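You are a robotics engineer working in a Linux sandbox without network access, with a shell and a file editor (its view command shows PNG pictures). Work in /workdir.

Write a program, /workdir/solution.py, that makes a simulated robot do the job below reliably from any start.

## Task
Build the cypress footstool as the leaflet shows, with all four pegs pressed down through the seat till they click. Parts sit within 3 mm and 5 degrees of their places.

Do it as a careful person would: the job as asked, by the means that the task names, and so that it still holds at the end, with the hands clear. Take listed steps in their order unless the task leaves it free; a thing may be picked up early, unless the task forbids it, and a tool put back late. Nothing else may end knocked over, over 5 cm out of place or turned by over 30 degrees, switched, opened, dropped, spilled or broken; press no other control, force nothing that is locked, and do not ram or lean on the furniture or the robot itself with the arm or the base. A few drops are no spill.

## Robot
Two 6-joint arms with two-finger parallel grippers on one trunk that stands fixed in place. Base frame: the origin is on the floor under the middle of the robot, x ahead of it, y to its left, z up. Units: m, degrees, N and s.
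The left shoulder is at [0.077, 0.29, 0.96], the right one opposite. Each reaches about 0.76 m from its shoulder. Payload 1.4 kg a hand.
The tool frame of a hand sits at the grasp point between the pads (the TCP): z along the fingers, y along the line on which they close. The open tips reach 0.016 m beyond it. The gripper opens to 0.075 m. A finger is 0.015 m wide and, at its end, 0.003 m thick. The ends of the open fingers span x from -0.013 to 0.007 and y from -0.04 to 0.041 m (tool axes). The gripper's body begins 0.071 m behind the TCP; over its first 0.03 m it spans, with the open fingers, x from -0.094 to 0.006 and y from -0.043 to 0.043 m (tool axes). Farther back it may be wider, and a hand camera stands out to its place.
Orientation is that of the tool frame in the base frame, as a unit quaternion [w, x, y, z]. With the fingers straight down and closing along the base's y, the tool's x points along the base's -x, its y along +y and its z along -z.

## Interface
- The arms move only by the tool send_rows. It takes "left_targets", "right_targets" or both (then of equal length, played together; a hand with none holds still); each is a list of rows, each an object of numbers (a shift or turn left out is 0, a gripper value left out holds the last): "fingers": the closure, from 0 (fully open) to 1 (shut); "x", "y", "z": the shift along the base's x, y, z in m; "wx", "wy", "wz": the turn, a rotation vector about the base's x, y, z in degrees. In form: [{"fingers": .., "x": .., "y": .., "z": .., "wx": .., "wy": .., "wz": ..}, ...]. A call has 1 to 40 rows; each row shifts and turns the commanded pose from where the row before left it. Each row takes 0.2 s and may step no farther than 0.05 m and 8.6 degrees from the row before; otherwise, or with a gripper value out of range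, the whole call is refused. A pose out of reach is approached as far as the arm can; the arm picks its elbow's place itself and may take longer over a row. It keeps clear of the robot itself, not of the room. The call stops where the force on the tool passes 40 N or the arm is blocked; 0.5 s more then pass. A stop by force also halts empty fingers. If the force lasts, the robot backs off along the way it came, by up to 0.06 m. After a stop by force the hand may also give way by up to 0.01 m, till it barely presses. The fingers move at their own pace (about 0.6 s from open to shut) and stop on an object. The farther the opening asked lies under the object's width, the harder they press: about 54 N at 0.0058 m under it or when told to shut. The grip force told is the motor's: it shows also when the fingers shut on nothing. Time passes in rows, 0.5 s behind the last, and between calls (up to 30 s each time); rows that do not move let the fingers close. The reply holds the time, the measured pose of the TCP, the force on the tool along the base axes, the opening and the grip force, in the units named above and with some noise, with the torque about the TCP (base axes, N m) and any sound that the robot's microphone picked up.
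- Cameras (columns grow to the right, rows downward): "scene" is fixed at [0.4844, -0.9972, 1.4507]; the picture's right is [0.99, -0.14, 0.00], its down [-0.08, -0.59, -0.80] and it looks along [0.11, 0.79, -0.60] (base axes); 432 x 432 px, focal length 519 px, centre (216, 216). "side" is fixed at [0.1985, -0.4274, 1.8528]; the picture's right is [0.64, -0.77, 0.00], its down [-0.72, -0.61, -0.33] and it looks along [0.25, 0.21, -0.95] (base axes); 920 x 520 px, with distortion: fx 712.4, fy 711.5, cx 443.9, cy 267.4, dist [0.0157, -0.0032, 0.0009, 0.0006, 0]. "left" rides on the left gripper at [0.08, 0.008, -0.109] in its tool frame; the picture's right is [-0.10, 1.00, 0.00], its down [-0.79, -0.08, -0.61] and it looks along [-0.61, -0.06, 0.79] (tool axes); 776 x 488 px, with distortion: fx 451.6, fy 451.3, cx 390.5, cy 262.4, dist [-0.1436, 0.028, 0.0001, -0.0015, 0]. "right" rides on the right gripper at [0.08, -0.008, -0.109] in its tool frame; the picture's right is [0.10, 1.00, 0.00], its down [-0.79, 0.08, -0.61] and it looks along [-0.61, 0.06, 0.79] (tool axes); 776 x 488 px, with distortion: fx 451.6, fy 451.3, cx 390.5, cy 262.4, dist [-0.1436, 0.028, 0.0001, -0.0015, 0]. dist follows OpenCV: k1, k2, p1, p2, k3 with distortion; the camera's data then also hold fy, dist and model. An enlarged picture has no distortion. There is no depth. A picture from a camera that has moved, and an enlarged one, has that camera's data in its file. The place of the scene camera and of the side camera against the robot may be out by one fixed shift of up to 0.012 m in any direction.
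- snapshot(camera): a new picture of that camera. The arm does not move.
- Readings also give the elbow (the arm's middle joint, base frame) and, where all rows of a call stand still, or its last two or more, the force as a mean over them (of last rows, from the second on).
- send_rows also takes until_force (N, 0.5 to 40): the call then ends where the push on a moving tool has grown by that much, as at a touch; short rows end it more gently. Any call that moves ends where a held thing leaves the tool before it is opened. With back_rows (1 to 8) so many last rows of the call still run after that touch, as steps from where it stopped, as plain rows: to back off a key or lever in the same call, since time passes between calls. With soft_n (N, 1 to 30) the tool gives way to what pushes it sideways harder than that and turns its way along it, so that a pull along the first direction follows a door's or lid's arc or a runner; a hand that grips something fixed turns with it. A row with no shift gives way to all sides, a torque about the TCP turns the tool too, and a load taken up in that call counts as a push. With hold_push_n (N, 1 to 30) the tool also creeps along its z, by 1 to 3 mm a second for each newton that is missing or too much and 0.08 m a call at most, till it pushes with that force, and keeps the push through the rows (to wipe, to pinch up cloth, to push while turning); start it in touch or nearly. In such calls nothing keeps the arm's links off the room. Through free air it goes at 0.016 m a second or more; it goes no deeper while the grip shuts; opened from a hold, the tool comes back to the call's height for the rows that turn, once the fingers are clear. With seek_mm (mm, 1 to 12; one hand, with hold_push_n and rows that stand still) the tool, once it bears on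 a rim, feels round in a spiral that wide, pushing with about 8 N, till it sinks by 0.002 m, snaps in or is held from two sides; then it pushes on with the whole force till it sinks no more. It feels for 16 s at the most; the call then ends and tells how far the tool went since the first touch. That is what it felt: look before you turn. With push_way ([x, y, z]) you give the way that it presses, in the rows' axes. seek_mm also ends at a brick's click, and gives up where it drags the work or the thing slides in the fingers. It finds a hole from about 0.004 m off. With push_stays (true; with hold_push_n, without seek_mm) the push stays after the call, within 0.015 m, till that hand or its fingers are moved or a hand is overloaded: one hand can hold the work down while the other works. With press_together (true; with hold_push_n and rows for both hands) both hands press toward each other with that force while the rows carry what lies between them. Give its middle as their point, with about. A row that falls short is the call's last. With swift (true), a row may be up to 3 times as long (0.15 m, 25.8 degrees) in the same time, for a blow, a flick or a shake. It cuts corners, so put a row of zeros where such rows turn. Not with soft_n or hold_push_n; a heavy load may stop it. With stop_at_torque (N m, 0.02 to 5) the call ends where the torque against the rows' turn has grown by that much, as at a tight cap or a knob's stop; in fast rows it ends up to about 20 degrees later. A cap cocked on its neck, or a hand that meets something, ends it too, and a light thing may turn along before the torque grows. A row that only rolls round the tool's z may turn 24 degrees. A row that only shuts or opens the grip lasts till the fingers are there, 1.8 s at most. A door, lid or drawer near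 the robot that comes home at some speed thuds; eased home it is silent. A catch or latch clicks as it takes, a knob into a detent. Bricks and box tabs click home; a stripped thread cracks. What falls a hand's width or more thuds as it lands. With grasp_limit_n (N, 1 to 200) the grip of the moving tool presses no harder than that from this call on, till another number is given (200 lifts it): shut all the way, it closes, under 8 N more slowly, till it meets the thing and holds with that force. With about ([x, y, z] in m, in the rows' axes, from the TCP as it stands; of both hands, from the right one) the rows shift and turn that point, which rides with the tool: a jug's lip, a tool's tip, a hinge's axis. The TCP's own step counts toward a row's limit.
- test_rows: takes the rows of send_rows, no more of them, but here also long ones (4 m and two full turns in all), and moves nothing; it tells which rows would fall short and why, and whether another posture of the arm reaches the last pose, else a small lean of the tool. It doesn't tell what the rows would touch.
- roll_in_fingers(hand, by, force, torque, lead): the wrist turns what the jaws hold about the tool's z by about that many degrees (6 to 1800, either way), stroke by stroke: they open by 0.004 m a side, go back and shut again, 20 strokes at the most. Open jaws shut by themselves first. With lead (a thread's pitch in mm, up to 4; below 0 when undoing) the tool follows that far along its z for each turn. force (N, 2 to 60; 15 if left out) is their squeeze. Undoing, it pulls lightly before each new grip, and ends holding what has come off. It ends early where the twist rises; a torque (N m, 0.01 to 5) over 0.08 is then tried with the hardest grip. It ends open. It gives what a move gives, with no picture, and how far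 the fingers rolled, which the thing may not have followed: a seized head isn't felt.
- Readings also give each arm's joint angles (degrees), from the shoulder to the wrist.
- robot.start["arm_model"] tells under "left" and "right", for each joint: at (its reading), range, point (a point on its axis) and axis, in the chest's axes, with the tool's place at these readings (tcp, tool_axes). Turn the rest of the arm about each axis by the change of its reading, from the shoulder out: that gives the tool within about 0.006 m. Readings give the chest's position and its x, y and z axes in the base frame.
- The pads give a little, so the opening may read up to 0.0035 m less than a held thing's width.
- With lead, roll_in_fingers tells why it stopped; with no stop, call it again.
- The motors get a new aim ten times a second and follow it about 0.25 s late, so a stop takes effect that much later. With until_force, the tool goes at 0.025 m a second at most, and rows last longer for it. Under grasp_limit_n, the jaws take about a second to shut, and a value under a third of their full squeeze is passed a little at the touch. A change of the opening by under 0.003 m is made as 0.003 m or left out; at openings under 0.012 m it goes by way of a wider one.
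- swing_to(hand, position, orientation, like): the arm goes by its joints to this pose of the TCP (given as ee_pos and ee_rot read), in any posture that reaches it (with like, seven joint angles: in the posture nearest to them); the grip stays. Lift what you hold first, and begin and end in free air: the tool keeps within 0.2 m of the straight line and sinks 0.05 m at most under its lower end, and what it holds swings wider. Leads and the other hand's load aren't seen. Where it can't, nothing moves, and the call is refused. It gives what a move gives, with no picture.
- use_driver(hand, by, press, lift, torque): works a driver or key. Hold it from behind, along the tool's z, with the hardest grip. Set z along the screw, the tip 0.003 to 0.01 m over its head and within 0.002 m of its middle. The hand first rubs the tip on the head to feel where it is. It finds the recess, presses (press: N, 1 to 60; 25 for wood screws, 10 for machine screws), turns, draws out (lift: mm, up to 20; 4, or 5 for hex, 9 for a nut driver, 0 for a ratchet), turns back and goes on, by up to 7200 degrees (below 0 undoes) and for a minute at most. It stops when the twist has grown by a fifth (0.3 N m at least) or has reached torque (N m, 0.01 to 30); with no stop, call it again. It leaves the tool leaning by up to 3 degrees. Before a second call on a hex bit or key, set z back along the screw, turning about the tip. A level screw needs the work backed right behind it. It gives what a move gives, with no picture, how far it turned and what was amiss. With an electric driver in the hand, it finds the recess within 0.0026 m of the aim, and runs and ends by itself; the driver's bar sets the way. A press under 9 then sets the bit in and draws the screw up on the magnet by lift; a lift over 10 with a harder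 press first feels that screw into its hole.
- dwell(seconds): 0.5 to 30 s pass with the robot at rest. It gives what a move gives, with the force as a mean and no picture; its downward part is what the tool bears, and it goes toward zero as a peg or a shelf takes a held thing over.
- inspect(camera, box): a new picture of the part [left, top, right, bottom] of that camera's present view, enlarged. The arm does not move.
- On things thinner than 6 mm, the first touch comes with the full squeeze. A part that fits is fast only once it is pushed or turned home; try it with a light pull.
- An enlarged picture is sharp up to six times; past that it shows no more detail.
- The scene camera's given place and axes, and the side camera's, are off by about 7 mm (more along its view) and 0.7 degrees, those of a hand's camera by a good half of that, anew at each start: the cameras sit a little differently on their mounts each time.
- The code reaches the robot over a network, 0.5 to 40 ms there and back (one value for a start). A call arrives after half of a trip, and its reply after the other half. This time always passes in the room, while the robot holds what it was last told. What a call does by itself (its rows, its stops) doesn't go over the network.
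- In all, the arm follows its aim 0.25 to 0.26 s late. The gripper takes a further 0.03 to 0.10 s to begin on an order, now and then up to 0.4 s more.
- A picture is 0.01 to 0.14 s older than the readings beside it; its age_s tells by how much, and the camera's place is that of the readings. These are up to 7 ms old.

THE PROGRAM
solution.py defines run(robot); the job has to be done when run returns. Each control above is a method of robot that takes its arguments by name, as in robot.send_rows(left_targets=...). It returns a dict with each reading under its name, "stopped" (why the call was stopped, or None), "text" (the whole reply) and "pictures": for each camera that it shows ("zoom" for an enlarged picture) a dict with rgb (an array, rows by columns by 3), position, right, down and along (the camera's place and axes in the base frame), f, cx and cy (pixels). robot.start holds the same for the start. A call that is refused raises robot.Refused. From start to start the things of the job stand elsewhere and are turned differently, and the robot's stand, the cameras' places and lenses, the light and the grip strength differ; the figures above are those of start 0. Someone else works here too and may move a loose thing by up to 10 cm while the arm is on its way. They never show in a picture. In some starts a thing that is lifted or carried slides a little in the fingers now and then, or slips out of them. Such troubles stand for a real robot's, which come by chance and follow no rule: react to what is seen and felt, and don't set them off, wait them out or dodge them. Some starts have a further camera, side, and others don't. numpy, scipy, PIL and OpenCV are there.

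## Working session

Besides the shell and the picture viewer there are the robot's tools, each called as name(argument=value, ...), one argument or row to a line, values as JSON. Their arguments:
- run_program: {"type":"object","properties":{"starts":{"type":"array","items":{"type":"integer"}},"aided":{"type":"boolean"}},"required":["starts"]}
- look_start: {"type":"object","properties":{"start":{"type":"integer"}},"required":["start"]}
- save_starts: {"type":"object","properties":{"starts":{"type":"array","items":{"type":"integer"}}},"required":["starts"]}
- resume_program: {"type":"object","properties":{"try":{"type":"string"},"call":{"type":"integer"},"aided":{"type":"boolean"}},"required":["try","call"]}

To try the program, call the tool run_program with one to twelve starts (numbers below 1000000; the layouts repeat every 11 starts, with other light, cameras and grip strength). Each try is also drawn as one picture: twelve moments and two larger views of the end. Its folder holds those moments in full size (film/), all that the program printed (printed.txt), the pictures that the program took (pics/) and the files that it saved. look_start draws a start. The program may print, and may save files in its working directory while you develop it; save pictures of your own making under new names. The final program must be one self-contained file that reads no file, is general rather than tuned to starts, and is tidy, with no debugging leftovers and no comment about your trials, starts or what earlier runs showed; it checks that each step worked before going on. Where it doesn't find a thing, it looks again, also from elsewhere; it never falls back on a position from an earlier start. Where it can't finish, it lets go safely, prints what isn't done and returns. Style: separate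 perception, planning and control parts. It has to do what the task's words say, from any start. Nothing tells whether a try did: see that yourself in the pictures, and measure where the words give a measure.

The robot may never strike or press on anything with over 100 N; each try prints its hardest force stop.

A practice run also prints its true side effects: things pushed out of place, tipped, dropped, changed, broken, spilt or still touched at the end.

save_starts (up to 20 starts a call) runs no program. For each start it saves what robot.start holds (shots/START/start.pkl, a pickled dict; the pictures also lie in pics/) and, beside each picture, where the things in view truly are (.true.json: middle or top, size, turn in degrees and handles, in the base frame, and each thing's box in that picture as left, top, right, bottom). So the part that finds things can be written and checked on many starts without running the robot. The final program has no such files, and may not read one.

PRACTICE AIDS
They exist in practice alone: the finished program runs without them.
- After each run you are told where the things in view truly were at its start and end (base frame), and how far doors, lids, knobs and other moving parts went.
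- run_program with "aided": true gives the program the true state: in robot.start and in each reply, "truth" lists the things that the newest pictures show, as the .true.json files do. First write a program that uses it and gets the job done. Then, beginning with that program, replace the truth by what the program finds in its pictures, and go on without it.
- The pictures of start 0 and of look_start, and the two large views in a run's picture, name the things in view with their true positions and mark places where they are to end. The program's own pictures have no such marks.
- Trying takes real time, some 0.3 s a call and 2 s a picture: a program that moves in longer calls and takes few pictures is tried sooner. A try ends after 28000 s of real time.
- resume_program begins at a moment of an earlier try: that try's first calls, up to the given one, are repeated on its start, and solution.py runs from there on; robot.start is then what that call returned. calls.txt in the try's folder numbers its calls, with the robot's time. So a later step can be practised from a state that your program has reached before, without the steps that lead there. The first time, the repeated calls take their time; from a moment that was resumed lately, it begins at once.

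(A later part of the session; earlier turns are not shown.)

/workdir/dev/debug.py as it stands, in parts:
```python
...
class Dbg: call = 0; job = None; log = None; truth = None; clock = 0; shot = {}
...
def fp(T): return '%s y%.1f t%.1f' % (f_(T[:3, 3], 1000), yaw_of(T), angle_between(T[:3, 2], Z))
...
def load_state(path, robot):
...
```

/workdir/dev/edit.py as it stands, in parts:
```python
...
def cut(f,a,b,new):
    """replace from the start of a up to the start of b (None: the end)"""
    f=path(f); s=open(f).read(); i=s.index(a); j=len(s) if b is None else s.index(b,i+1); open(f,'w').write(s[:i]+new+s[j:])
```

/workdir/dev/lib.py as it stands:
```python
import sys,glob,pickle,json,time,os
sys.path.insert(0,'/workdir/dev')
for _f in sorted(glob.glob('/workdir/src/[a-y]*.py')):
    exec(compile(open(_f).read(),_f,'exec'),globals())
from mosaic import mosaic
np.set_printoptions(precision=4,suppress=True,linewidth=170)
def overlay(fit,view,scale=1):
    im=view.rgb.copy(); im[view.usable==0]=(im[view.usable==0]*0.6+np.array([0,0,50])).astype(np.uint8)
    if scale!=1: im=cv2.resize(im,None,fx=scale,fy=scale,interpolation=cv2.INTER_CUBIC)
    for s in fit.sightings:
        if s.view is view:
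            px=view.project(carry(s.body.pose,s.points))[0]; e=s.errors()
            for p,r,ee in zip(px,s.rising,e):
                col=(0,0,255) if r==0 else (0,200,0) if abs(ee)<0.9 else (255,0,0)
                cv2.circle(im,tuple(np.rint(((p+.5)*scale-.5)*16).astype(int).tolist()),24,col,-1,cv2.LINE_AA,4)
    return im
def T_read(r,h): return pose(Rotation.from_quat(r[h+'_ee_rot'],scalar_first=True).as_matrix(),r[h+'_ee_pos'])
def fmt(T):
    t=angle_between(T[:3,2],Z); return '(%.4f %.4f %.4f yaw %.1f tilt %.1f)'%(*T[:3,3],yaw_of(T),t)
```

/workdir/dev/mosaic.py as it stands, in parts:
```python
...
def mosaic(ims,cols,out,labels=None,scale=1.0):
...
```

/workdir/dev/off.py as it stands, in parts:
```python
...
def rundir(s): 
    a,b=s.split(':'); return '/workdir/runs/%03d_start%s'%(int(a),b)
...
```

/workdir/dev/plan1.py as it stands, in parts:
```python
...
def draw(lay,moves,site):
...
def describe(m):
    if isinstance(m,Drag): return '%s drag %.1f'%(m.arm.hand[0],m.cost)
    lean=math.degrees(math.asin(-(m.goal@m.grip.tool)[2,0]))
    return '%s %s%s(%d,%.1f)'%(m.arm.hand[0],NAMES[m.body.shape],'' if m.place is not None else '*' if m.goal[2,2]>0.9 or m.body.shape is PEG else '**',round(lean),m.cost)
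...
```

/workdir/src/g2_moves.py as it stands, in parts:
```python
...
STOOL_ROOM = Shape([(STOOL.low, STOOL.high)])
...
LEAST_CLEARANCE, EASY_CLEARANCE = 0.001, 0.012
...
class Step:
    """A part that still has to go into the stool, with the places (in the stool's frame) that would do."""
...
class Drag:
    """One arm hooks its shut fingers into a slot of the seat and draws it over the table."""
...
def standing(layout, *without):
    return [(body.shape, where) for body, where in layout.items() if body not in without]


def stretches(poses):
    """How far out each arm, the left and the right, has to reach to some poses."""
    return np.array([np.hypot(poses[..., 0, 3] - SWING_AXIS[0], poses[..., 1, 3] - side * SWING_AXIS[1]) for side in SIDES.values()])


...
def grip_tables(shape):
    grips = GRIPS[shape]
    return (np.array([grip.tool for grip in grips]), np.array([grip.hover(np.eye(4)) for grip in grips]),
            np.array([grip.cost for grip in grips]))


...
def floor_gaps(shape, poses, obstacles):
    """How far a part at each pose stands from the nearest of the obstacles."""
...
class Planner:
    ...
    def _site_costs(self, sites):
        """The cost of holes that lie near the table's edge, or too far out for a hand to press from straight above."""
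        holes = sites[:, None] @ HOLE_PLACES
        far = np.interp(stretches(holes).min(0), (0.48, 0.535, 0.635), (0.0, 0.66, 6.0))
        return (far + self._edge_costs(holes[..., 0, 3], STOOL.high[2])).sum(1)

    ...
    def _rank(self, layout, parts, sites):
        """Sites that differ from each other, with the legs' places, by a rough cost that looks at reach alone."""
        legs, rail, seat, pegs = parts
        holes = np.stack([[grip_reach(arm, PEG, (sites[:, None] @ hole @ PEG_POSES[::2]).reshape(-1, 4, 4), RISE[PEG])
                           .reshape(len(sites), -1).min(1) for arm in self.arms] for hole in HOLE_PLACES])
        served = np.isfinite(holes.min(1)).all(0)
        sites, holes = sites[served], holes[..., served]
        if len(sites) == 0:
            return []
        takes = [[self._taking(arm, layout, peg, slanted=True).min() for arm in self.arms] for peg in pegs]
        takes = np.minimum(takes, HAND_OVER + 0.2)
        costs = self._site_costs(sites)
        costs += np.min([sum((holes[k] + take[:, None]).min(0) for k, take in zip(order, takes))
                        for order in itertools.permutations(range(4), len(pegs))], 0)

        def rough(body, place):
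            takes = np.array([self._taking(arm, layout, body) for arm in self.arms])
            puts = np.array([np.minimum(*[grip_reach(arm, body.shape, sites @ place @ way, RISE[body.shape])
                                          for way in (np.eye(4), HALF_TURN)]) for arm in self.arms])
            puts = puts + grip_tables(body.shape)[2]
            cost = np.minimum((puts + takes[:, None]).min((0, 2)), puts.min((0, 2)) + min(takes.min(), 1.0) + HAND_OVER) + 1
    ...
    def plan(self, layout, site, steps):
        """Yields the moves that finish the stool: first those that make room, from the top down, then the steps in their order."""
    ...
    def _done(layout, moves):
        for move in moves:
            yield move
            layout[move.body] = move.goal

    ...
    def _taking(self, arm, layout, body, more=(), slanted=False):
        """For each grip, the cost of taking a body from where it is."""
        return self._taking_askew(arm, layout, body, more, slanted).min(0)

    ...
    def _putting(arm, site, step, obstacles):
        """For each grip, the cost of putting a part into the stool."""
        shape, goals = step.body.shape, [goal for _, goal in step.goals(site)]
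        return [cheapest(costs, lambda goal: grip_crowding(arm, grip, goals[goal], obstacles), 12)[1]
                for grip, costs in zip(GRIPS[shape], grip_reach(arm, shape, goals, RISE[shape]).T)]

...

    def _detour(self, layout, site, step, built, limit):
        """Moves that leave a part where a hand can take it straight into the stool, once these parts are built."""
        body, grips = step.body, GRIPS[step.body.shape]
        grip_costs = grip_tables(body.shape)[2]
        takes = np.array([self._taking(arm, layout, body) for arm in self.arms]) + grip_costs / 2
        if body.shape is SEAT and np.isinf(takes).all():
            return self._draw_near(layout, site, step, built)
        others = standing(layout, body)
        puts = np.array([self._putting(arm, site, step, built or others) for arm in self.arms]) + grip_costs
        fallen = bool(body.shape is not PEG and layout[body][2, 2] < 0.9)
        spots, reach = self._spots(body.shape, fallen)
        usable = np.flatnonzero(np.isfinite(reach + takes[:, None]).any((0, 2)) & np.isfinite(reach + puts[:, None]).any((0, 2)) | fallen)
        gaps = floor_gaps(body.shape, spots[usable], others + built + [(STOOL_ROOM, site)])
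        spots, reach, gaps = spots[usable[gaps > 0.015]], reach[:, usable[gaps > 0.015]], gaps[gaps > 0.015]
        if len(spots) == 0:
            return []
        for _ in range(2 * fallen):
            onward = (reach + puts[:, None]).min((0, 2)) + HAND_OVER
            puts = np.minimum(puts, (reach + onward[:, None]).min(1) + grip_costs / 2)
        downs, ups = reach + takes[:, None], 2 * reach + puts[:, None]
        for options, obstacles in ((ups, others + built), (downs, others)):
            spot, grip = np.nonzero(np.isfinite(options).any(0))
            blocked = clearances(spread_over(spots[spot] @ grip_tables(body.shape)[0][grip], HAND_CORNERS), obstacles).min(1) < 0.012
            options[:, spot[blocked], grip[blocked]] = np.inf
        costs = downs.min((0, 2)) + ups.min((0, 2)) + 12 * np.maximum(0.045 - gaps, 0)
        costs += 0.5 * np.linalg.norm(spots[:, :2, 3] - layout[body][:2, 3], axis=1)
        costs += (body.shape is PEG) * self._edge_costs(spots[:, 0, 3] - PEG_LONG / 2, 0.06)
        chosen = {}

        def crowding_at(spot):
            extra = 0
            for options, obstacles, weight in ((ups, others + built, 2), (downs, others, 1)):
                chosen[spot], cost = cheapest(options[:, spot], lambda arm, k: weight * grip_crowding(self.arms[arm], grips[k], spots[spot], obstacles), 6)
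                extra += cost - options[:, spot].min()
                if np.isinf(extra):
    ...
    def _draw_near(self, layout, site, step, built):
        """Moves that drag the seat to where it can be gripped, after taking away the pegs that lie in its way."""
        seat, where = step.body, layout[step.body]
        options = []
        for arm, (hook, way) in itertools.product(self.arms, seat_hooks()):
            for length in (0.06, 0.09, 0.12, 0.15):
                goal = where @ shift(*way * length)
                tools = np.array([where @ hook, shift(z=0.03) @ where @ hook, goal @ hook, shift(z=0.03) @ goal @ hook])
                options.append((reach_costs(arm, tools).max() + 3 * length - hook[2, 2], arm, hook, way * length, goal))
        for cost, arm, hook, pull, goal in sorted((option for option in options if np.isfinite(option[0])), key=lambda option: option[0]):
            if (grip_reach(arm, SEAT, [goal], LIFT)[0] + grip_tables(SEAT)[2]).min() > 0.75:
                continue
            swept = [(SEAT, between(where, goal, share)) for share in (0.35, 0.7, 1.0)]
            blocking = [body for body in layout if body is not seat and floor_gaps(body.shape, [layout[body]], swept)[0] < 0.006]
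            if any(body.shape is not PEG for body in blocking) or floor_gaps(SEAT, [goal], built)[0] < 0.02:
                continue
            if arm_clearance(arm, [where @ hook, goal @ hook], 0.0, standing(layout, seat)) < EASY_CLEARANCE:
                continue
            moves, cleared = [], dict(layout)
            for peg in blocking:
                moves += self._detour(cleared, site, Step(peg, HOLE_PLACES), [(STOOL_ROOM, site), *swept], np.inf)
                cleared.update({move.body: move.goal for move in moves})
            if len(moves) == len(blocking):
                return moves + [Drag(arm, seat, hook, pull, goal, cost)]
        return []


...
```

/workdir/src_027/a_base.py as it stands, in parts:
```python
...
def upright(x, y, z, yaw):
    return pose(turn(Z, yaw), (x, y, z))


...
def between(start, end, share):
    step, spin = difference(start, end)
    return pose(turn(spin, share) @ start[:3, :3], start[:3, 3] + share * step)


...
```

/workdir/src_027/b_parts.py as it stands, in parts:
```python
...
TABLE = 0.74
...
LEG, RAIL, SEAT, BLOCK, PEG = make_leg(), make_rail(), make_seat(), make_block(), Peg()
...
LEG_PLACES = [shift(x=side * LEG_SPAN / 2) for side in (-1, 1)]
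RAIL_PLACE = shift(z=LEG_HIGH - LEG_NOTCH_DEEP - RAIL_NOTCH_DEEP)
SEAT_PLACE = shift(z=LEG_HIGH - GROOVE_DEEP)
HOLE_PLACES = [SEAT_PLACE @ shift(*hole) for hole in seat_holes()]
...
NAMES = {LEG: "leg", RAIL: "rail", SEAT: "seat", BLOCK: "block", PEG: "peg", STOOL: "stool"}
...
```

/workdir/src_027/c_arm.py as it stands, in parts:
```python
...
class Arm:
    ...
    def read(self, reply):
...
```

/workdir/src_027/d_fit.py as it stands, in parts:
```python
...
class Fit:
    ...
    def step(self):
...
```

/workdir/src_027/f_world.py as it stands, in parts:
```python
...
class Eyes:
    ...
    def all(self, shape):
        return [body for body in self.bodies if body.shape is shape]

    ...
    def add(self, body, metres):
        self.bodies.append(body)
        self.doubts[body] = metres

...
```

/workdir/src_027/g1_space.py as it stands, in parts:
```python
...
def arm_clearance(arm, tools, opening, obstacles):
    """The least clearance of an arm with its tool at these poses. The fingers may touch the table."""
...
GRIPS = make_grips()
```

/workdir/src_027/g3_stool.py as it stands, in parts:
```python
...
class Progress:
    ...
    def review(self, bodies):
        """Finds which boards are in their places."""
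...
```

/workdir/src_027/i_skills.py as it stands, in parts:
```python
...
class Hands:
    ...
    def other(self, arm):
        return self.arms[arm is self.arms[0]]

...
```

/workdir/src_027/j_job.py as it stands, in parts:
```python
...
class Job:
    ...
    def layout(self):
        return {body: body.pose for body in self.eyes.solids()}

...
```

View /workdir/view/m1.png

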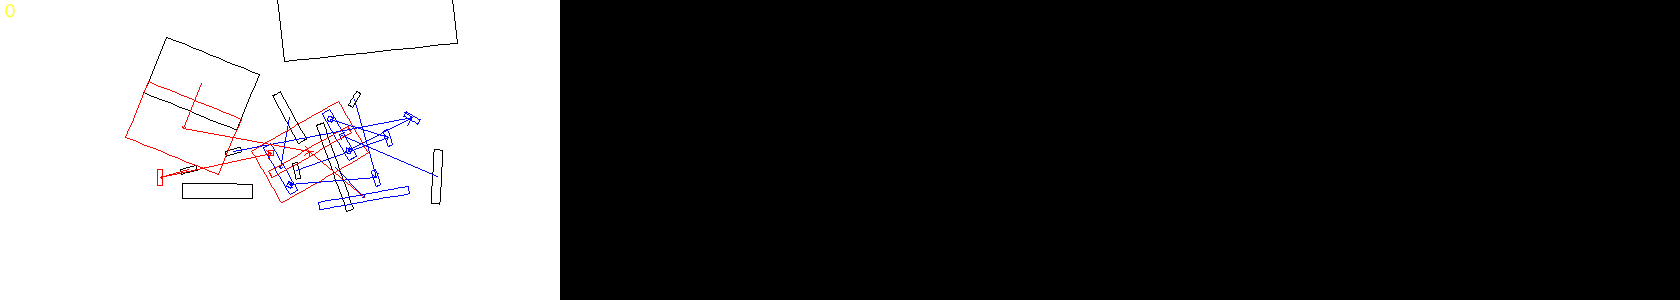

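```bash
cd /workdir/dev && cat > t4.py <<'E'
from off import *
from plan1 import describe, draw
a=sys.argv[1]
d=rundir(a); L=open(d+'/log.txt').read().split('\n= site',1)[1]
c=int(L.split('\n look ',1)[1].split()[0])
job,_=load_state(f'{d}/ck/look{c}.pkl',None); Dbg.job=job; job.progress=None
P=job.planner; lay=job.layout(); e=job.eyes
for b,T in lay.items(): print(NAMES.get(b.shape),fp(T))
_det=Planner._detour
def det(self,layout,site,step,built,limit):
    r=_det(self,layout,site,step,built,limit)
    print('  detour',NAMES[step.body.shape],fp(layout[step.body]),'%.1f'%limit,[describe(m)+fp(m.goal) for m in r])
    if not r and step.body.shape is SEAT:
        print([np.round(self._taking(arm,layout,step.body),1) for arm in self.arms]); print([np.round(self._putting(arm,site,step,standing(layout,step.body)),1) for arm in self.arms])
        global LAY; LAY=dict(layout)
    return r
Planner._detour=det
site=upright(0.46,-0.2,TABLE,105); legs=e.all(LEG)
steps=[Step(l,[p]) for l,p in zip(legs,LEG_PLACES)]+[Step(e.all(RAIL)[0],[RAIL_PLACE]),Step(e.all(SEAT)[0],[SEAT_PLACE])]+[Step(p,HOLE_PLACES) for p in e.all(PEG)]
moves=[]
try:
    for m in P.plan(lay,site,steps): print(describe(m),fp(m.goal)); moves.append(m)
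except NoPlan as x: print(x)
mosaic([draw(lay,moves,site),draw(LAY,[],site)],2,'/workdir/view/m1.png',range(2),1.0)
print(vars(e.table))
E
python t4.py 27:70
```

```text
seat [690.6 196.0 740.0] y67.9 t0.0
leg [457.8 -392.6 740.0] y86.9 t0.0
leg [606.1 -24.1 740.0] y118.5 t0.0
block [422.1 157.1 740.0] y89.9 t0.0
rail [482.2 -137.6 740.0] y19.4 t0.0
peg [475.7 228.1 746.0] y115.1 t90.0
peg [521.0 116.4 746.0] y114.0 t90.0
peg [473.1 -41.7 746.0] y-172.2 t90.0
peg [651.8 -186.9 746.0] y146.0 t90.0
None [0.0 0.0 740.0] y6.0 t0.0
  detour rail [482.2 -137.6 740.0] y19.4 t0.0 inf ['r rail*(22,1.2)[480.0 30.0 740.0] y0.0 t0.0']
r rail*(22,1.2) [480.0 30.0 740.0] y0.0 t0.0
  detour peg [473.1 -41.7 746.0] y-172.2 t90.0 inf ['l peg*(28,1.5)[505.0 180.0 746.0] y-160.0 t90.0']
l peg*(28,1.5) [505.0 180.0 746.0] y-160.0 t90.0
r leg(12,1.0) [482.0 -282.1 740.0] y105.0 t0.0
r leg(40,1.4) [438.0 -117.9 740.0] y105.0 t0.0
r rail(22,1.1) [460.0 -200.0 822.0] y-75.0 t0.0
  detour peg [475.7 228.1 746.0] y115.1 t90.0 inf ['l peg*(15,1.3)[505.0 30.0 746.0] y160.0 t90.0']
  detour peg [521.0 116.4 746.0] y114.0 t90.0 inf ['l peg*(15,1.2)[505.0 90.0 746.0] y180.0 t90.0']
  detour peg [505.0 180.0 746.0] y-160.0 t90.0 inf ['l peg*(28,1.3)[580.0 30.0 746.0] y180.0 t90.0']
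  detour seat [690.6 196.0 740.0] y67.9 t0.0 inf ['l peg*(15,1.3)[505.0 30.0 746.0] y160.0 t90.0', 'l peg*(15,1.2)[505.0 90.0 746.0] y180.0 t90.0', 'l peg*(28,1.3)[580.0 30.0 746.0] y180.0 t90.0', 'l drag 1.1[579.4 241.3 740.0] y67.9 t0.0']
  detour seat [579.4 241.3 740.0] y67.9 t0.0 inf []
[array([inf, inf, 0.2, 0. , 0. , 0. , 0. , 0. , inf, inf, inf, inf, inf, inf, 0.1, 0. , 0. , 0. , 0. , 0. , inf, inf, inf, inf, inf, inf, 0.3, 0. , 0. , 0. , 0. , 0.1,
       inf, inf, inf, inf, inf, inf, 0.1, 0. , 0. , inf, inf, inf, 0. , 0. , 0. , 0. , 0.2, inf, inf, inf]), array([inf, inf, inf, inf, inf, inf, inf, inf, inf, inf, inf, inf, inf, inf, inf, inf, inf, inf, inf, inf, inf, inf, inf, inf, inf, inf, inf, inf, inf, inf, inf, inf,
       inf, inf, inf, inf, inf, inf, inf, inf, inf, inf, inf, inf, inf, inf, inf, inf, inf, inf, inf, inf])]
[array([inf, inf, inf, inf, inf, inf, inf, inf, inf, inf, inf, inf, inf, inf, inf, inf, inf, inf, inf, inf, inf, inf, inf, inf, inf, inf, inf, inf, inf, inf, inf, inf,
       inf, inf, inf, inf, inf, inf, inf, inf, inf, inf, inf, inf, inf, inf, inf, inf, inf, inf, inf, inf]), array([0. , 0. , 0. , 0.1, 0.2, inf, 0. , 0. , 0. , 0.1, 0.2, inf, 0. , 0. , 0. , 0.1, 0.3, inf, 0. , 0. , 0. , 0.1, 0.2, 0.4, 0. , 0. , 0. , 0.1, 0.2, 0.4, 0. , 0. ,
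       0. , 0.1, 0.3, inf, 0. , 0. , 0. , 0.2, 0.3, 0. , 0.2, 0.3, 0. , 0.2, 0.3, 0. , 0. , 0. , 0.2, 0.3])]
no hand can bring the seat to its place
{'low': array([ 0.342 , -0.4072]), 'high': array([0.8072, 0.3401])}
```

View /workdir/view/m1.png

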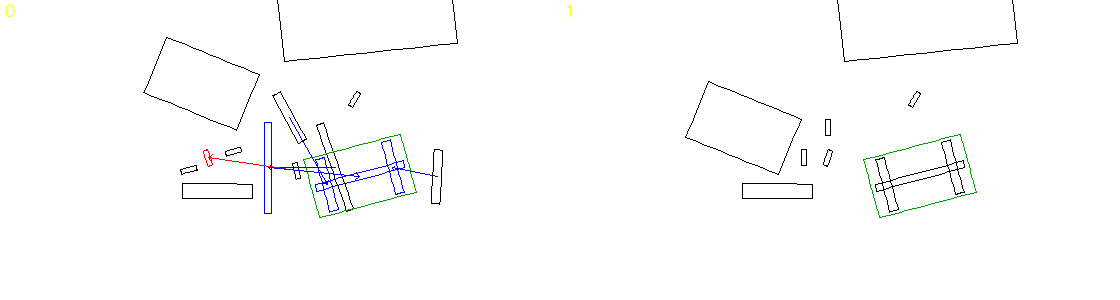

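```bash
cd /workdir && dev/ed <<'E'
cut('g2',"    def _detour(self, layout, site, step, built, limit):","        others = standing(layout, body)\n        puts = np.array([self._putting",
'''    def _detour(self, layout, site, step, built, limit):
        """Moves that leave a part where a hand can take it straight into the stool, once these parts are built."""
        body = step.body
        if body.shape is SEAT and all(np.isinf(self._taking(arm, layout, body)).all() for arm in self.arms):
            return self._draw_near(layout, site, step, built)
        moves = self._hand_over(layout, site, step, built, limit)
        if moves or body.shape is PEG or np.isfinite(limit):
            return moves
        moves = self._hand_over({other: where for other, where in layout.items() if other.shape is not PEG}, site, step, built, limit)
        return moves and self._after_clearing(layout, site, moves[0], [(body.shape, moves[0].goal)], 0.016)

    def _after_clearing(self, layout, site, move, needed, gap):
        """A move, after those that take away what lies within a gap of the room it needs; nothing unless all that is pegs."""
        moves, cleared = [], dict(layout)
        blocking = [body for body in layout if body is not move.body and floor_gaps(body.shape, [layout[body]], needed)[0] < gap]
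        if any(body.shape is not PEG for body in blocking):
            return []
        for peg in blocking:
            moves += self._done(cleared, self._hand_over(cleared, site, Step(peg, HOLE_PLACES), [(STOOL_ROOM, site), *needed], np.inf))
        return moves + [move] if len(moves) == len(blocking) else []

    def _hand_over(self, layout, site, step, built, limit):
        """The move, if one costs less than the limit, that puts a part down on a free spot from which it can go into the stool."""
        body, grips = step.body, GRIPS[step.body.shape]
        grip_costs = grip_tables(body.shape)[2]
        takes = np.array([self._taking(arm, layout, body) for arm in self.arms]) + grip_costs / 2
''')
cut('g2',"            swept = [(SEAT, between(where, goal, share))","        return []\n\n\n@cache\ndef seat_hooks",
'''            if floor_gaps(SEAT, [goal], built)[0] < 0.02 or arm_clearance(arm, [where @ hook, goal @ hook], 0.0, standing(layout, seat)) < EASY_CLEARANCE:
                continue
            swept = [(SEAT, between(where, goal, share)) for share in (0.35, 0.7, 1.0)]
            if moves := self._after_clearing(layout, site, Drag(arm, seat, hook, pull, goal, cost), swept, 0.006):
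                return moves
''')
E
cat dev/edit.py; sed -n '/def _detour/,/^@cache/p' src/g2_moves.py
```

```text
import glob
def path(f):
    if '/' in f: return '/workdir/'+f
    g=glob.glob('/workdir/src/%s*.py'%f); assert len(g)==1,g; return g[0]
def sub(f,a,b,n=1):
    f=path(f); s=open(f).read(); assert s.count(a)>=1,(f,a); assert n==0 or s.count(a)==1,('several',f,a); open(f,'w').write(s.replace(a,b))
def cut(f,a,b,new):
    """replace from the start of a up to the start of b (None: the end)"""
    f=path(f); s=open(f).read(); i=s.index(a); j=len(s) if b is None else s.index(b,i+1); open(f,'w').write(s[:i]+new+s[j:])
    def _detour(self, layout, site, step, built, limit):
        """Moves that leave a part where a hand can take it straight into the stool, once these parts are built."""
        body = step.body
        if body.shape is SEAT and all(np.isinf(self._taking(arm, layout, body)).all() for arm in self.arms):
            return self._draw_near(layout, site, step, built)
        moves = self._hand_over(layout, site, step, built, limit)
        if moves or body.shape is PEG or np.isfinite(limit):
            return moves
        moves = self._hand_over({other: where for other, where in layout.items() if other.shape is not PEG}, site, step, built, limit)
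        return moves and self._after_clearing(layout, site, moves[0], [(body.shape, moves[0].goal)], 0.016)

    def _after_clearing(self, layout, site, move, needed, gap):
        """A move, after those that take away what lies within a gap of the room it needs; nothing unless all that is pegs."""
        moves, cleared = [], dict(layout)
        blocking = [body for body in layout if body is not move.body and floor_gaps(body.shape, [layout[body]], needed)[0] < gap]
        if any(body.shape is not PEG for body in blocking):
            return []
        for peg in blocking:
            moves += self._done(cleared, self._hand_over(cleared, site, Step(peg, HOLE_PLACES), [(STOOL_ROOM, site), *needed], np.inf))
        return moves + [move] if len(moves) == len(blocking) else []

    def _hand_over(self, layout, site, step, built, limit):
        """The move, if one costs less than the limit, that puts a part down on a free spot from which it can go into the stool."""
        body, grips = step.body, GRIPS[step.body.shape]
        grip_costs = grip_tables(body.shape)[2]
        takes = np.array([self._taking(arm, layout, body) for arm in self.arms]) + grip_costs / 2
        others = standing(layout, body)
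        puts = np.array([self._putting(arm, site, step, built or others) for arm in self.arms]) + grip_costs
        fallen = bool(body.shape is not PEG and layout[body][2, 2] < 0.9)
        spots, reach = self._spots(body.shape, fallen)
        usable = np.flatnonzero(np.isfinite(reach + takes[:, None]).any((0, 2)) & np.isfinite(reach + puts[:, None]).any((0, 2)) | fallen)
        gaps = floor_gaps(body.shape, spots[usable], others + built + [(STOOL_ROOM, site)])
        spots, reach, gaps = spots[usable[gaps > 0.015]], reach[:, usable[gaps > 0.015]], gaps[gaps > 0.015]
        if len(spots) == 0:
            return []
        for _ in range(2 * fallen):
            onward = (reach + puts[:, None]).min((0, 2)) + HAND_OVER
            puts = np.minimum(puts, (reach + onward[:, None]).min(1) + grip_costs / 2)
        downs, ups = reach + takes[:, None], 2 * reach + puts[:, None]
        for options, obstacles in ((ups, others + built), (downs, others)):
            spot, grip = np.nonzero(np.isfinite(options).any(0))
            blocked = clearances(spread_over(spots[spot] @ grip_tables(body.shape)[0][grip], HAND_CORNERS), obstacles).min(1) < 0.012
            options[:, spot[blocked], grip[blocked]] = np.inf
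        costs = downs.min((0, 2)) + ups.min((0, 2)) + 12 * np.maximum(0.045 - gaps, 0)
        costs += 0.5 * np.linalg.norm(spots[:, :2, 3] - layout[body][:2, 3], axis=1)
        costs += (body.shape is PEG) * self._edge_costs(spots[:, 0, 3] - PEG_LONG / 2, 0.06)
        chosen = {}

        def crowding_at(spot):
            extra = 0
            for options, obstacles, weight in ((ups, others + built, 2), (downs, others, 1)):
                chosen[spot], cost = cheapest(options[:, spot], lambda arm, k: weight * grip_crowding(self.arms[arm], grips[k], spots[spot], obstacles), 6)
                extra += cost - options[:, spot].min()
                if np.isinf(extra):
                    break
            return extra

        best, cost = cheapest(costs, crowding_at, 40)
        if best is None or cost + HAND_OVER + 1 >= limit:
            return []
        arm, grip = chosen[best[0]]
        return [self._move(self.arms[arm], layout, body, grip, spots[best[0]], HAND_OVER + downs[arm, best[0], grip])]

    def _draw_near(self, layout, site, step, built):
        """Moves that drag the seat to where it can be gripped, after taking away the pegs that lie in its way."""
        seat, where = step.body, layout[step.body]
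        options = []
        for arm, (hook, way) in itertools.product(self.arms, seat_hooks()):
            for length in (0.06, 0.09, 0.12, 0.15):
                goal = where @ shift(*way * length)
                tools = np.array([where @ hook, shift(z=0.03) @ where @ hook, goal @ hook, shift(z=0.03) @ goal @ hook])
                options.append((reach_costs(arm, tools).max() + 3 * length - hook[2, 2], arm, hook, way * length, goal))
        for cost, arm, hook, pull, goal in sorted((option for option in options if np.isfinite(option[0])), key=lambda option: option[0]):
            if (grip_reach(arm, SEAT, [goal], LIFT)[0] + grip_tables(SEAT)[2]).min() > 0.75:
                continue
            if floor_gaps(SEAT, [goal], built)[0] < 0.02 or arm_clearance(arm, [where @ hook, goal @ hook], 0.0, standing(layout, seat)) < EASY_CLEARANCE:
                continue
            swept = [(SEAT, between(where, goal, share)) for share in (0.35, 0.7, 1.0)]
            if moves := self._after_clearing(layout, site, Drag(arm, seat, hook, pull, goal, cost), swept, 0.006):
                return moves
        return []


@cache
```

```bash
cd /workdir/dev && cat > t5.py <<'E'
from off import *
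from plan1 import describe, draw
for a in sys.argv[1:]:
  d=rundir(a); L=open(d+'/log.txt').read().split('\n= site',1)[1]
  c=int(L.split('\n look ',1)[1].split()[0])
  job,_=load_state(f'{d}/ck/look{c}.pkl',None); Dbg.job=job; job.progress=None
  st=lambda s: stretches(s@np.array(HOLE_PLACES)).min(0).max()
  if '_plan' not in globals(): _plan=Planner.plan
  print(a,vars(job.eyes.table))
  def plan(self,layout,site,steps):
    t=time.time()
    try: moves=list(_plan(self,layout,site,steps))
    except NoPlan as e:
        print(' ',fp(site),'%.3f'%st(site),e,'%.0fs'%(time.time()-t),flush=True); raise
    print(' ',fp(site),'%.3f'%st(site),len(moves),'%.1f + %.1f'%(sum(m.cost for m in moves),self._site_costs(site[None])[0]),'%.0fs'%(time.time()-t),' '.join(m.arm.hand[0]+NAMES[m.body.shape][0].upper()+('~' if isinstance(m,Drag) else '*'*(m.place is None)) for m in moves),flush=True)
    return iter(moves)
  Planner.plan=plan
  job.review()
E
(python t5.py 21:59 19:48 > /tmp/s1.txt 2>&1 &) ; python t5.py 27:70 27:81; sleep 45; cat /tmp/s1.txt
```

```text
27:70 {'low': array([ 0.342 , -0.4072]), 'high': array([0.8072, 0.3401])}
  [460.0 -200.0 740.0] y105.0 t0.0 0.467 no hand can bring the seat to its place 6s
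  [500.0 -200.0 740.0] y90.0 t0.0 0.520 no hand can bring the seat to its place 2s
  [480.0 -150.0 740.0] y120.0 t0.0 0.512 no hand can bring the seat to its place 2s
  [460.0 -200.0 740.0] y75.0 t0.0 0.497 no hand can bring the seat to its place 2s
  [460.0 -100.0 740.0] y90.0 t0.0 0.529 no hand can bring the seat to its place 2s
  [480.0 -275.0 740.0] y90.0 t0.0 0.479 no hand can bring the seat to its place 3s
  [440.0 -150.0 740.0] y90.0 t0.0 0.487 no hand can bring the seat to its place 2s
  [500.0 -250.0 740.0] y120.0 t0.0 0.522 no hand can bring the peg to its place 4s
  [520.0 -250.0 740.0] y75.0 t0.0 0.540 no hand can bring the seat to its place 2s
  [480.0 -75.0 740.0] y120.0 t0.0 0.532 no hand can bring the seat to its place 2s
  [480.0 -250.0 740.0] y60.0 t0.0 0.512 no hand can bring the peg to its place 4s
  [480.0 -150.0 740.0] y90.0 t0.0 0.522 no hand can bring the seat to its place 2s
  [500.0 -250.0 740.0] y150.0 t0.0 0.539 no hand can bring the seat to its place 3s
  [520.0 -200.0 740.0] y120.0 t0.0 0.545 no hand can bring the seat to its place 3s
  [460.0 150.0 740.0] y90.0 t0.0 0.504 no hand can bring the seat to its place 3s
  [440.0 -250.0 740.0] y90.0 t0.0 0.447 16 21.1 + 2.7 3s rR* rL rL rR lP* lP* lS~ rP* rP* lS* rS rP rP rP rP* rP
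  [480.0 -150.0 740.0] y60.0 t0.0 0.541 no hand can bring the seat to its place 2s
  [500.0 -125.0 740.0] y150.0 t0.0 0.564 no hand can bring the peg to its place 3s
  [500.0 -250.0 740.0] y30.0 t0.0 0.539 no hand can bring the seat to its place 3s
  [500.0 -75.0 740.0] y90.0 t0.0 0.566 no hand can bring the seat to its place 2s
  [500.0 -200.0 740.0] y150.0 t0.0 0.545 no hand can bring the seat to its place 4s
  [540.0 -250.0 740.0] y105.0 t0.0 0.547 18 24.3 + 2.4 5s rR* rP* rL rL rR lP* lP* lS~ rP* rP* rP* lP* lS* rS rP rP rP rP
  [520.0 -150.0 740.0] y90.0 t0.0 0.558 no hand can bring the seat to its place 2s
  [500.0 -200.0 740.0] y60.0 t0.0 0.544 no hand can bring the seat to its place 3s
  [480.0 -75.0 740.0] y60.0 t0.0 0.573 no hand can bring the seat to its place 2s
  [540.0 -200.0 740.0] y90.0 t0.0 0.558 no hand can bring the seat to its place 3s
  [540.0 -250.0 740.0] y135.0 t0.0 0.573 no hand can bring the peg to its place 4s
  [520.0 -150.0 740.0] y120.0 t0.0 0.551 no hand can bring the seat to its place 2s
  [520.0 -75.0 740.0] y120.0 t0.0 0.570 14 21.6 + 4.1 3s rP* rP* rL rL rR* lR lP* rP* lS~ lS rP lP rP rP
  [540.0 -200.0 740.0] y60.0 t0.0 0.582 no hand can bring the seat to its place 2s
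27:81 {'low': array([ 0.362 , -0.4045]), 'high': array([0.8229, 0.3429])}
  [480.0 -200.0 740.0] y90.0 t0.0 0.501 20 27.4 + 2.2 8s rR* lP* rP* rL rL rR lP* lP* lP* lP* lS~ lP* rP* lP* lS* rS lP rP rP rP
  [520.0 -200.0 740.0] y90.0 t0.0 0.539 20 26.8 + 2.2 6s rR* lP* rP* rL rL rR lP* lP* lP* lP* lS~ lP* lP* rP* lS* rS rP rP rP lP
  [500.0 -150.0 740.0] y120.0 t0.0 0.532 the peg cannot be moved out of the way 1s
  [500.0 -250.0 740.0] y75.0 t0.0 0.521 no hand can bring the seat to its place 4s
  [460.0 -100.0 740.0] y90.0 t0.0 0.529 17 23.0 + 3.2 5s rR* lP* rP* rL rL rR lP* lP* lP* lP* lS~ lS rP lP lP lP* rP
  [500.0 -250.0 740.0] y105.0 t0.0 0.507 no hand can bring the seat to its place 4s
  [480.0 -150.0 740.0] y90.0 t0.0 0.522 the peg cannot be moved out of the way 1s
  [460.0 -250.0 740.0] y90.0 t0.0 0.466 no hand can bring the seat to its place 4s
  [500.0 -75.0 740.0] y105.0 t0.0 0.541 16 23.2 + 3.0 5s rR* lP* rP* rL rL rR lP* lP* lP* lP* lS~ lS rP lP lP rP
  [520.0 -200.0 740.0] y120.0 t0.0 0.545 no hand can bring the peg to its place 6s
  [480.0 150.0 740.0] y90.0 t0.0 0.522 no hand can bring the seat to its place 5s
  [520.0 -250.0 740.0] y135.0 t0.0 0.553 no hand can bring the peg to its place 4s
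  [540.0 -250.0 740.0] y105.0 t0.0 0.547 no hand can bring the seat to its place 3s
  [520.0 -150.0 740.0] y90.0 t0.0 0.558 the peg cannot be moved out of the way 1s
  [520.0 -250.0 740.0] y45.0 t0.0 0.558 no hand can bring the seat to its place 4s
  [500.0 -200.0 740.0] y60.0 t0.0 0.544 no hand can bring the peg to its place 6s
  [520.0 -125.0 740.0] y150.0 t0.0 0.583 no hand can bring the peg to its place 5s
  [540.0 -250.0 740.0] y75.0 t0.0 0.559 no hand can bring the seat to its place 5s
  [520.0 -200.0 740.0] y150.0 t0.0 0.565 no hand can bring the peg to its place 7s
  [500.0 -100.0 740.0] y75.0 t0.0 0.574 no hand can bring the seat to its place 4s
  [500.0 -150.0 740.0] y60.0 t0.0 0.560 no hand can bring the seat to its place 4s
  [540.0 -175.0 740.0] y60.0 t0.0 0.589 no hand can bring the peg to its place 6s
  [560.0 -250.0 740.0] y135.0 t0.0 0.593 no hand can bring the seat to its place 4s
  [540.0 -75.0 740.0] y120.0 t0.0 0.589 the peg cannot be moved out of the way 1s
  [520.0 -125.0 740.0] y30.0 t0.0 0.584 no hand can bring the seat to its place 4s
21:59 {'low': array([ 0.342 , -0.4248]), 'high': array([0.8086, 0.3216])}
  [480.0 -175.0 740.0] y120.0 t0.0 0.508 13 18.4 + 2.0 4s lP* rP* rL rL rR lP* lP* lS~ lS rP lP lP rP
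  [500.0 -225.0 740.0] y90.0 t0.0 0.512 no hand can bring the seat to its place 6s
  [500.0 -225.0 740.0] y135.0 t0.0 0.535 no hand can bring the peg to its place 5s
  [460.0 -225.0 740.0] y75.0 t0.0 0.489 no hand can bring the peg to its place 4s
  [460.0 -125.0 740.0] y105.0 t0.0 0.501 no hand can bring the seat to its place 2s
  [480.0 -275.0 740.0] y90.0 t0.0 0.479 no hand can bring the seat to its place 3s
  [500.0 -275.0 740.0] y30.0 t0.0 0.537 no hand can bring the peg to its place 3s
  [440.0 -175.0 740.0] y90.0 t0.0 0.475 13 19.1 + 2.7 3s lP* rL rL rR lP* lP* lS~ lS rP lP rP rP* rP
  [500.0 -175.0 740.0] y90.0 t0.0 0.529 no hand can bring the seat to its place 3s
  [520.0 -275.0 740.0] y105.0 t0.0 0.528 19 25.1 + 1.5 4s rR* rP* rL rL rR lP* lP* lP* lS~ rP* lP* rP* lP* lS* rS rP rP rP rP
  [460.0 -225.0 740.0] y105.0 t0.0 0.466 no hand can bring the seat to its place 3s
  [500.0 -225.0 740.0] y60.0 t0.0 0.537 no hand can bring the peg to its place 4s
  [500.0 -275.0 740.0] y135.0 t0.0 0.533 no hand can bring the peg to its place 3s
  [500.0 -125.0 740.0] y135.0 t0.0 0.553 no hand can bring the seat to its place 2s
  [480.0 -175.0 740.0] y60.0 t0.0 0.532 no hand can bring the seat to its place 3s
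  [460.0 125.0 740.0] y90.0 t0.0 0.516 no hand can bring the seat to its place 3s
  [460.0 -125.0 740.0] y75.0 t0.0 0.527 no hand can bring the seat to its place 2s
  [440.0 -275.0 740.0] y90.0 t0.0 0.440 16 20.7 + 2.7 3s rR* rL rL rR lP* lP* lS~ rP* lP* lP* lS* rS rP rP rP rP
  [500.0 -100.0 740.0] y105.0 t0.0 0.548 no hand can bring the seat to its place 2s
  [520.0 -275.0 740.0] y75.0 t0.0 0.535 no hand can bring the peg to its place 4s
  [500.0 -100.0 740.0] y75.0 t0.0 0.574 no hand can bring the seat to its place 2s
  [500.0 -200.0 740.0] y165.0 t0.0 0.548 no hand can bring the peg to its place 4s
  [540.0 -225.0 740.0] y120.0 t0.0 0.563 no hand can bring the peg to its place 3s
  [540.0 -225.0 740.0] y90.0 t0.0 0.550 no hand can bring the seat to its place 2s
  [540.0 -275.0 740.0] y135.0 t0.0 0.573 no hand can bring the peg to its place 4s
  [520.0 -175.0 740.0] y120.0 t0.0 0.547 no hand can bring the seat to its place 2s
  [500.0 -250.0 740.0] y165.0 t0.0 0.539 19 25.7 + 2.8 4s rR* rP* rL rL rR lP* lP* lP* lS~ rP* lP* lP* rP* lS* rS rP rP rP rP
19:48 {'low': array([ 0.346 , -0.4166]), 'high': array([0.8083, 0.3314])}
  [500.0 -225.0 740.0] y90.0 t0.0 0.512 no hand can bring the seat to its place 8s
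  [480.0 -175.0 740.0] y120.0 t0.0 0.508 14 19.9 + 2.1 4s rP* rP* rL rL rR* rR lP* lP* lS~ lS rP lP rP rP
  [460.0 -125.0 740.0] y105.0 t0.0 0.501 no hand can bring the seat to its place 3s
  [460.0 -225.0 740.0] y75.0 t0.0 0.489 no hand can bring the peg to its place 6s
  [480.0 -275.0 740.0] y90.0 t0.0 0.479 17 22.2 + 1.5 5s rR* rP* rL rL rR lP* lP* lS~ lP* rP* rP* lS* rS rP rP rP rP
  [500.0 -275.0 740.0] y30.0 t0.0 0.537 no hand can bring the peg to its place 5s
  [480.0 -75.0 740.0] y105.0 t0.0 0.524 no hand can bring the seat to its place 3s
  [500.0 -225.0 740.0] y120.0 t0.0 0.523 no hand can bring the peg to its place 6s
  [440.0 -175.0 740.0] y90.0 t0.0 0.475 14 20.3 + 2.8 5s rP* rL rL rR* rR lP* lP* lS~ lS rP lP rP rP* rP
  [500.0 -175.0 740.0] y90.0 t0.0 0.529 no hand can bring the seat to its place 3s
  [500.0 -225.0 740.0] y150.0 t0.0 0.541 no hand can bring the peg to its place 6s
  [520.0 -275.0 740.0] y90.0 t0.0 0.518 18 23.5 + 1.6 6s rR* rP* rL rL rR lP* lP* lS~ lP* rP* rP* lP* lS* rS rP rP rP rP
  [500.0 -225.0 740.0] y60.0 t0.0 0.537 no hand can bring the peg to its place 7s
  [460.0 -225.0 740.0] y105.0 t0.0 0.466 17 24.0 + 2.1 5s rR* rL rL rR lP* lP* lS~ lP* rP* lP* lS* rS rP rP rP rP* rP
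```

```bash
cd /workdir/dev && cat > t4.py <<'E'
from off import *
from plan1 import describe, draw
a=sys.argv[1]
d=rundir(a); L=open(d+'/log.txt').read().split('\n= site',1)[1]
c=int(L.split('\n look ',1)[1].split()[0])
job,_=load_state(f'{d}/ck/look{c}.pkl',None); Dbg.job=job; job.progress=None
P=job.planner; lay=job.layout(); e=job.eyes
_det=Planner._hand_over; seen=set()
def det(self,layout,site,step,built,limit):
    r=_det(self,layout,site,step,built,limit)
    t='  handover %s %s %.1f %s'%(NAMES[step.body.shape],fp(layout[step.body]),limit,[describe(m)+fp(m.goal) for m in r])
    if t not in seen and not r and np.isinf(limit): 
        print(t); seen.add(t)
        print('    takes',[np.round(self._taking(arm,layout,step.body).min(),1) for arm in self.arms],'puts',[np.round(min(self._putting(arm,site,step,built or standing(layout,step.body))),1) for arm in self.arms])
        global LAY; LAY=dict(layout)
    return r
Planner._hand_over=det
ims=[]
for s in sys.argv[2:]:
  x,y,w=map(float,s.split(','))
  site=upright(x,y,TABLE,w); legs=e.all(LEG); print('SITE',s); seen=set(); LAY=None
  steps=[Step(l,[p]) for l,p in zip(legs,LEG_PLACES)]+[Step(e.all(RAIL)[0],[RAIL_PLACE]),Step(e.all(SEAT)[0],[SEAT_PLACE])]+[Step(p,HOLE_PLACES) for p in e.all(PEG)]
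  moves=[]; cur=dict(lay)
  try:
    for m in P.plan(lay,site,steps): print(describe(m),end=' '); moves.append(m); cur[m.body]=m.goal
  except NoPlan as x: print(x)
  print(); ims.append(draw(LAY or cur,[],site))
mosaic(ims,3,'/workdir/view/m1.png',range(len(ims)),1.0)
E
python t4.py 27:70 0.48,-0.075,120 0.48,-0.15,120 0.46,-0.1,90 0.44,-0.15,90 0.46,0.15,90 0.5,-0.25,120
```

```text
SITE 0.48,-0.075,120
r rail*(22,1.2) l peg*(28,1.5) r peg*(45,1.4) r leg(12,1.0) r leg(40,1.4) r rail(0,1.4) no hand can bring the seat to its place

SITE 0.48,-0.15,120
l peg*(28,1.5) r peg*(38,1.8) r leg(12,1.0) r leg(40,1.4) r rail(0,1.2) no hand can bring the seat to its place

SITE 0.46,-0.1,90
r rail*(22,1.2) l peg*(28,1.5) r leg(12,1.0) r leg(40,1.4) r rail(12,1.0) no hand can bring the seat to its place

SITE 0.44,-0.15,90
l peg*(28,1.5) r leg(12,1.0) r leg(40,1.4) r rail(12,1.6) no hand can bring the seat to its place

SITE 0.46,0.15,90
l peg*(28,1.4) r peg*(38,1.6) r leg(32,1.2) r leg*(40,1.4) l leg(12,1.0) r rail(40,1.9) no hand can bring the seat to its place

SITE 0.5,-0.25,120
r rail*(22,1.2) r peg*(45,1.4) r leg(12,1.0) r leg(40,1.4) r rail(22,1.1)   handover seat [579.4 241.3 740.0] y67.9 t0.0 inf []
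    takes [np.float64(0.0), np.float64(inf)] puts [np.float64(inf), np.float64(0.0)]
l peg*(15,1.3) l peg*(15,1.2) l peg*(28,1.4) l drag 1.1 r peg*(28,1.3) l peg*(15,1.2) r peg*(15,1.2) r peg*(28,1.4) l seat*(32,1.3) r seat(32,1.2) r peg(-45,1.4) r peg(-45,1.4) r peg(-45,1.7)   handover peg [405.0 -330.0 746.0] y-160.0 t90.0 inf []
    takes [np.float64(inf), np.float64(0.2)] puts [np.float64(inf), np.float64(inf)]
no hand can bring the peg to its place
```

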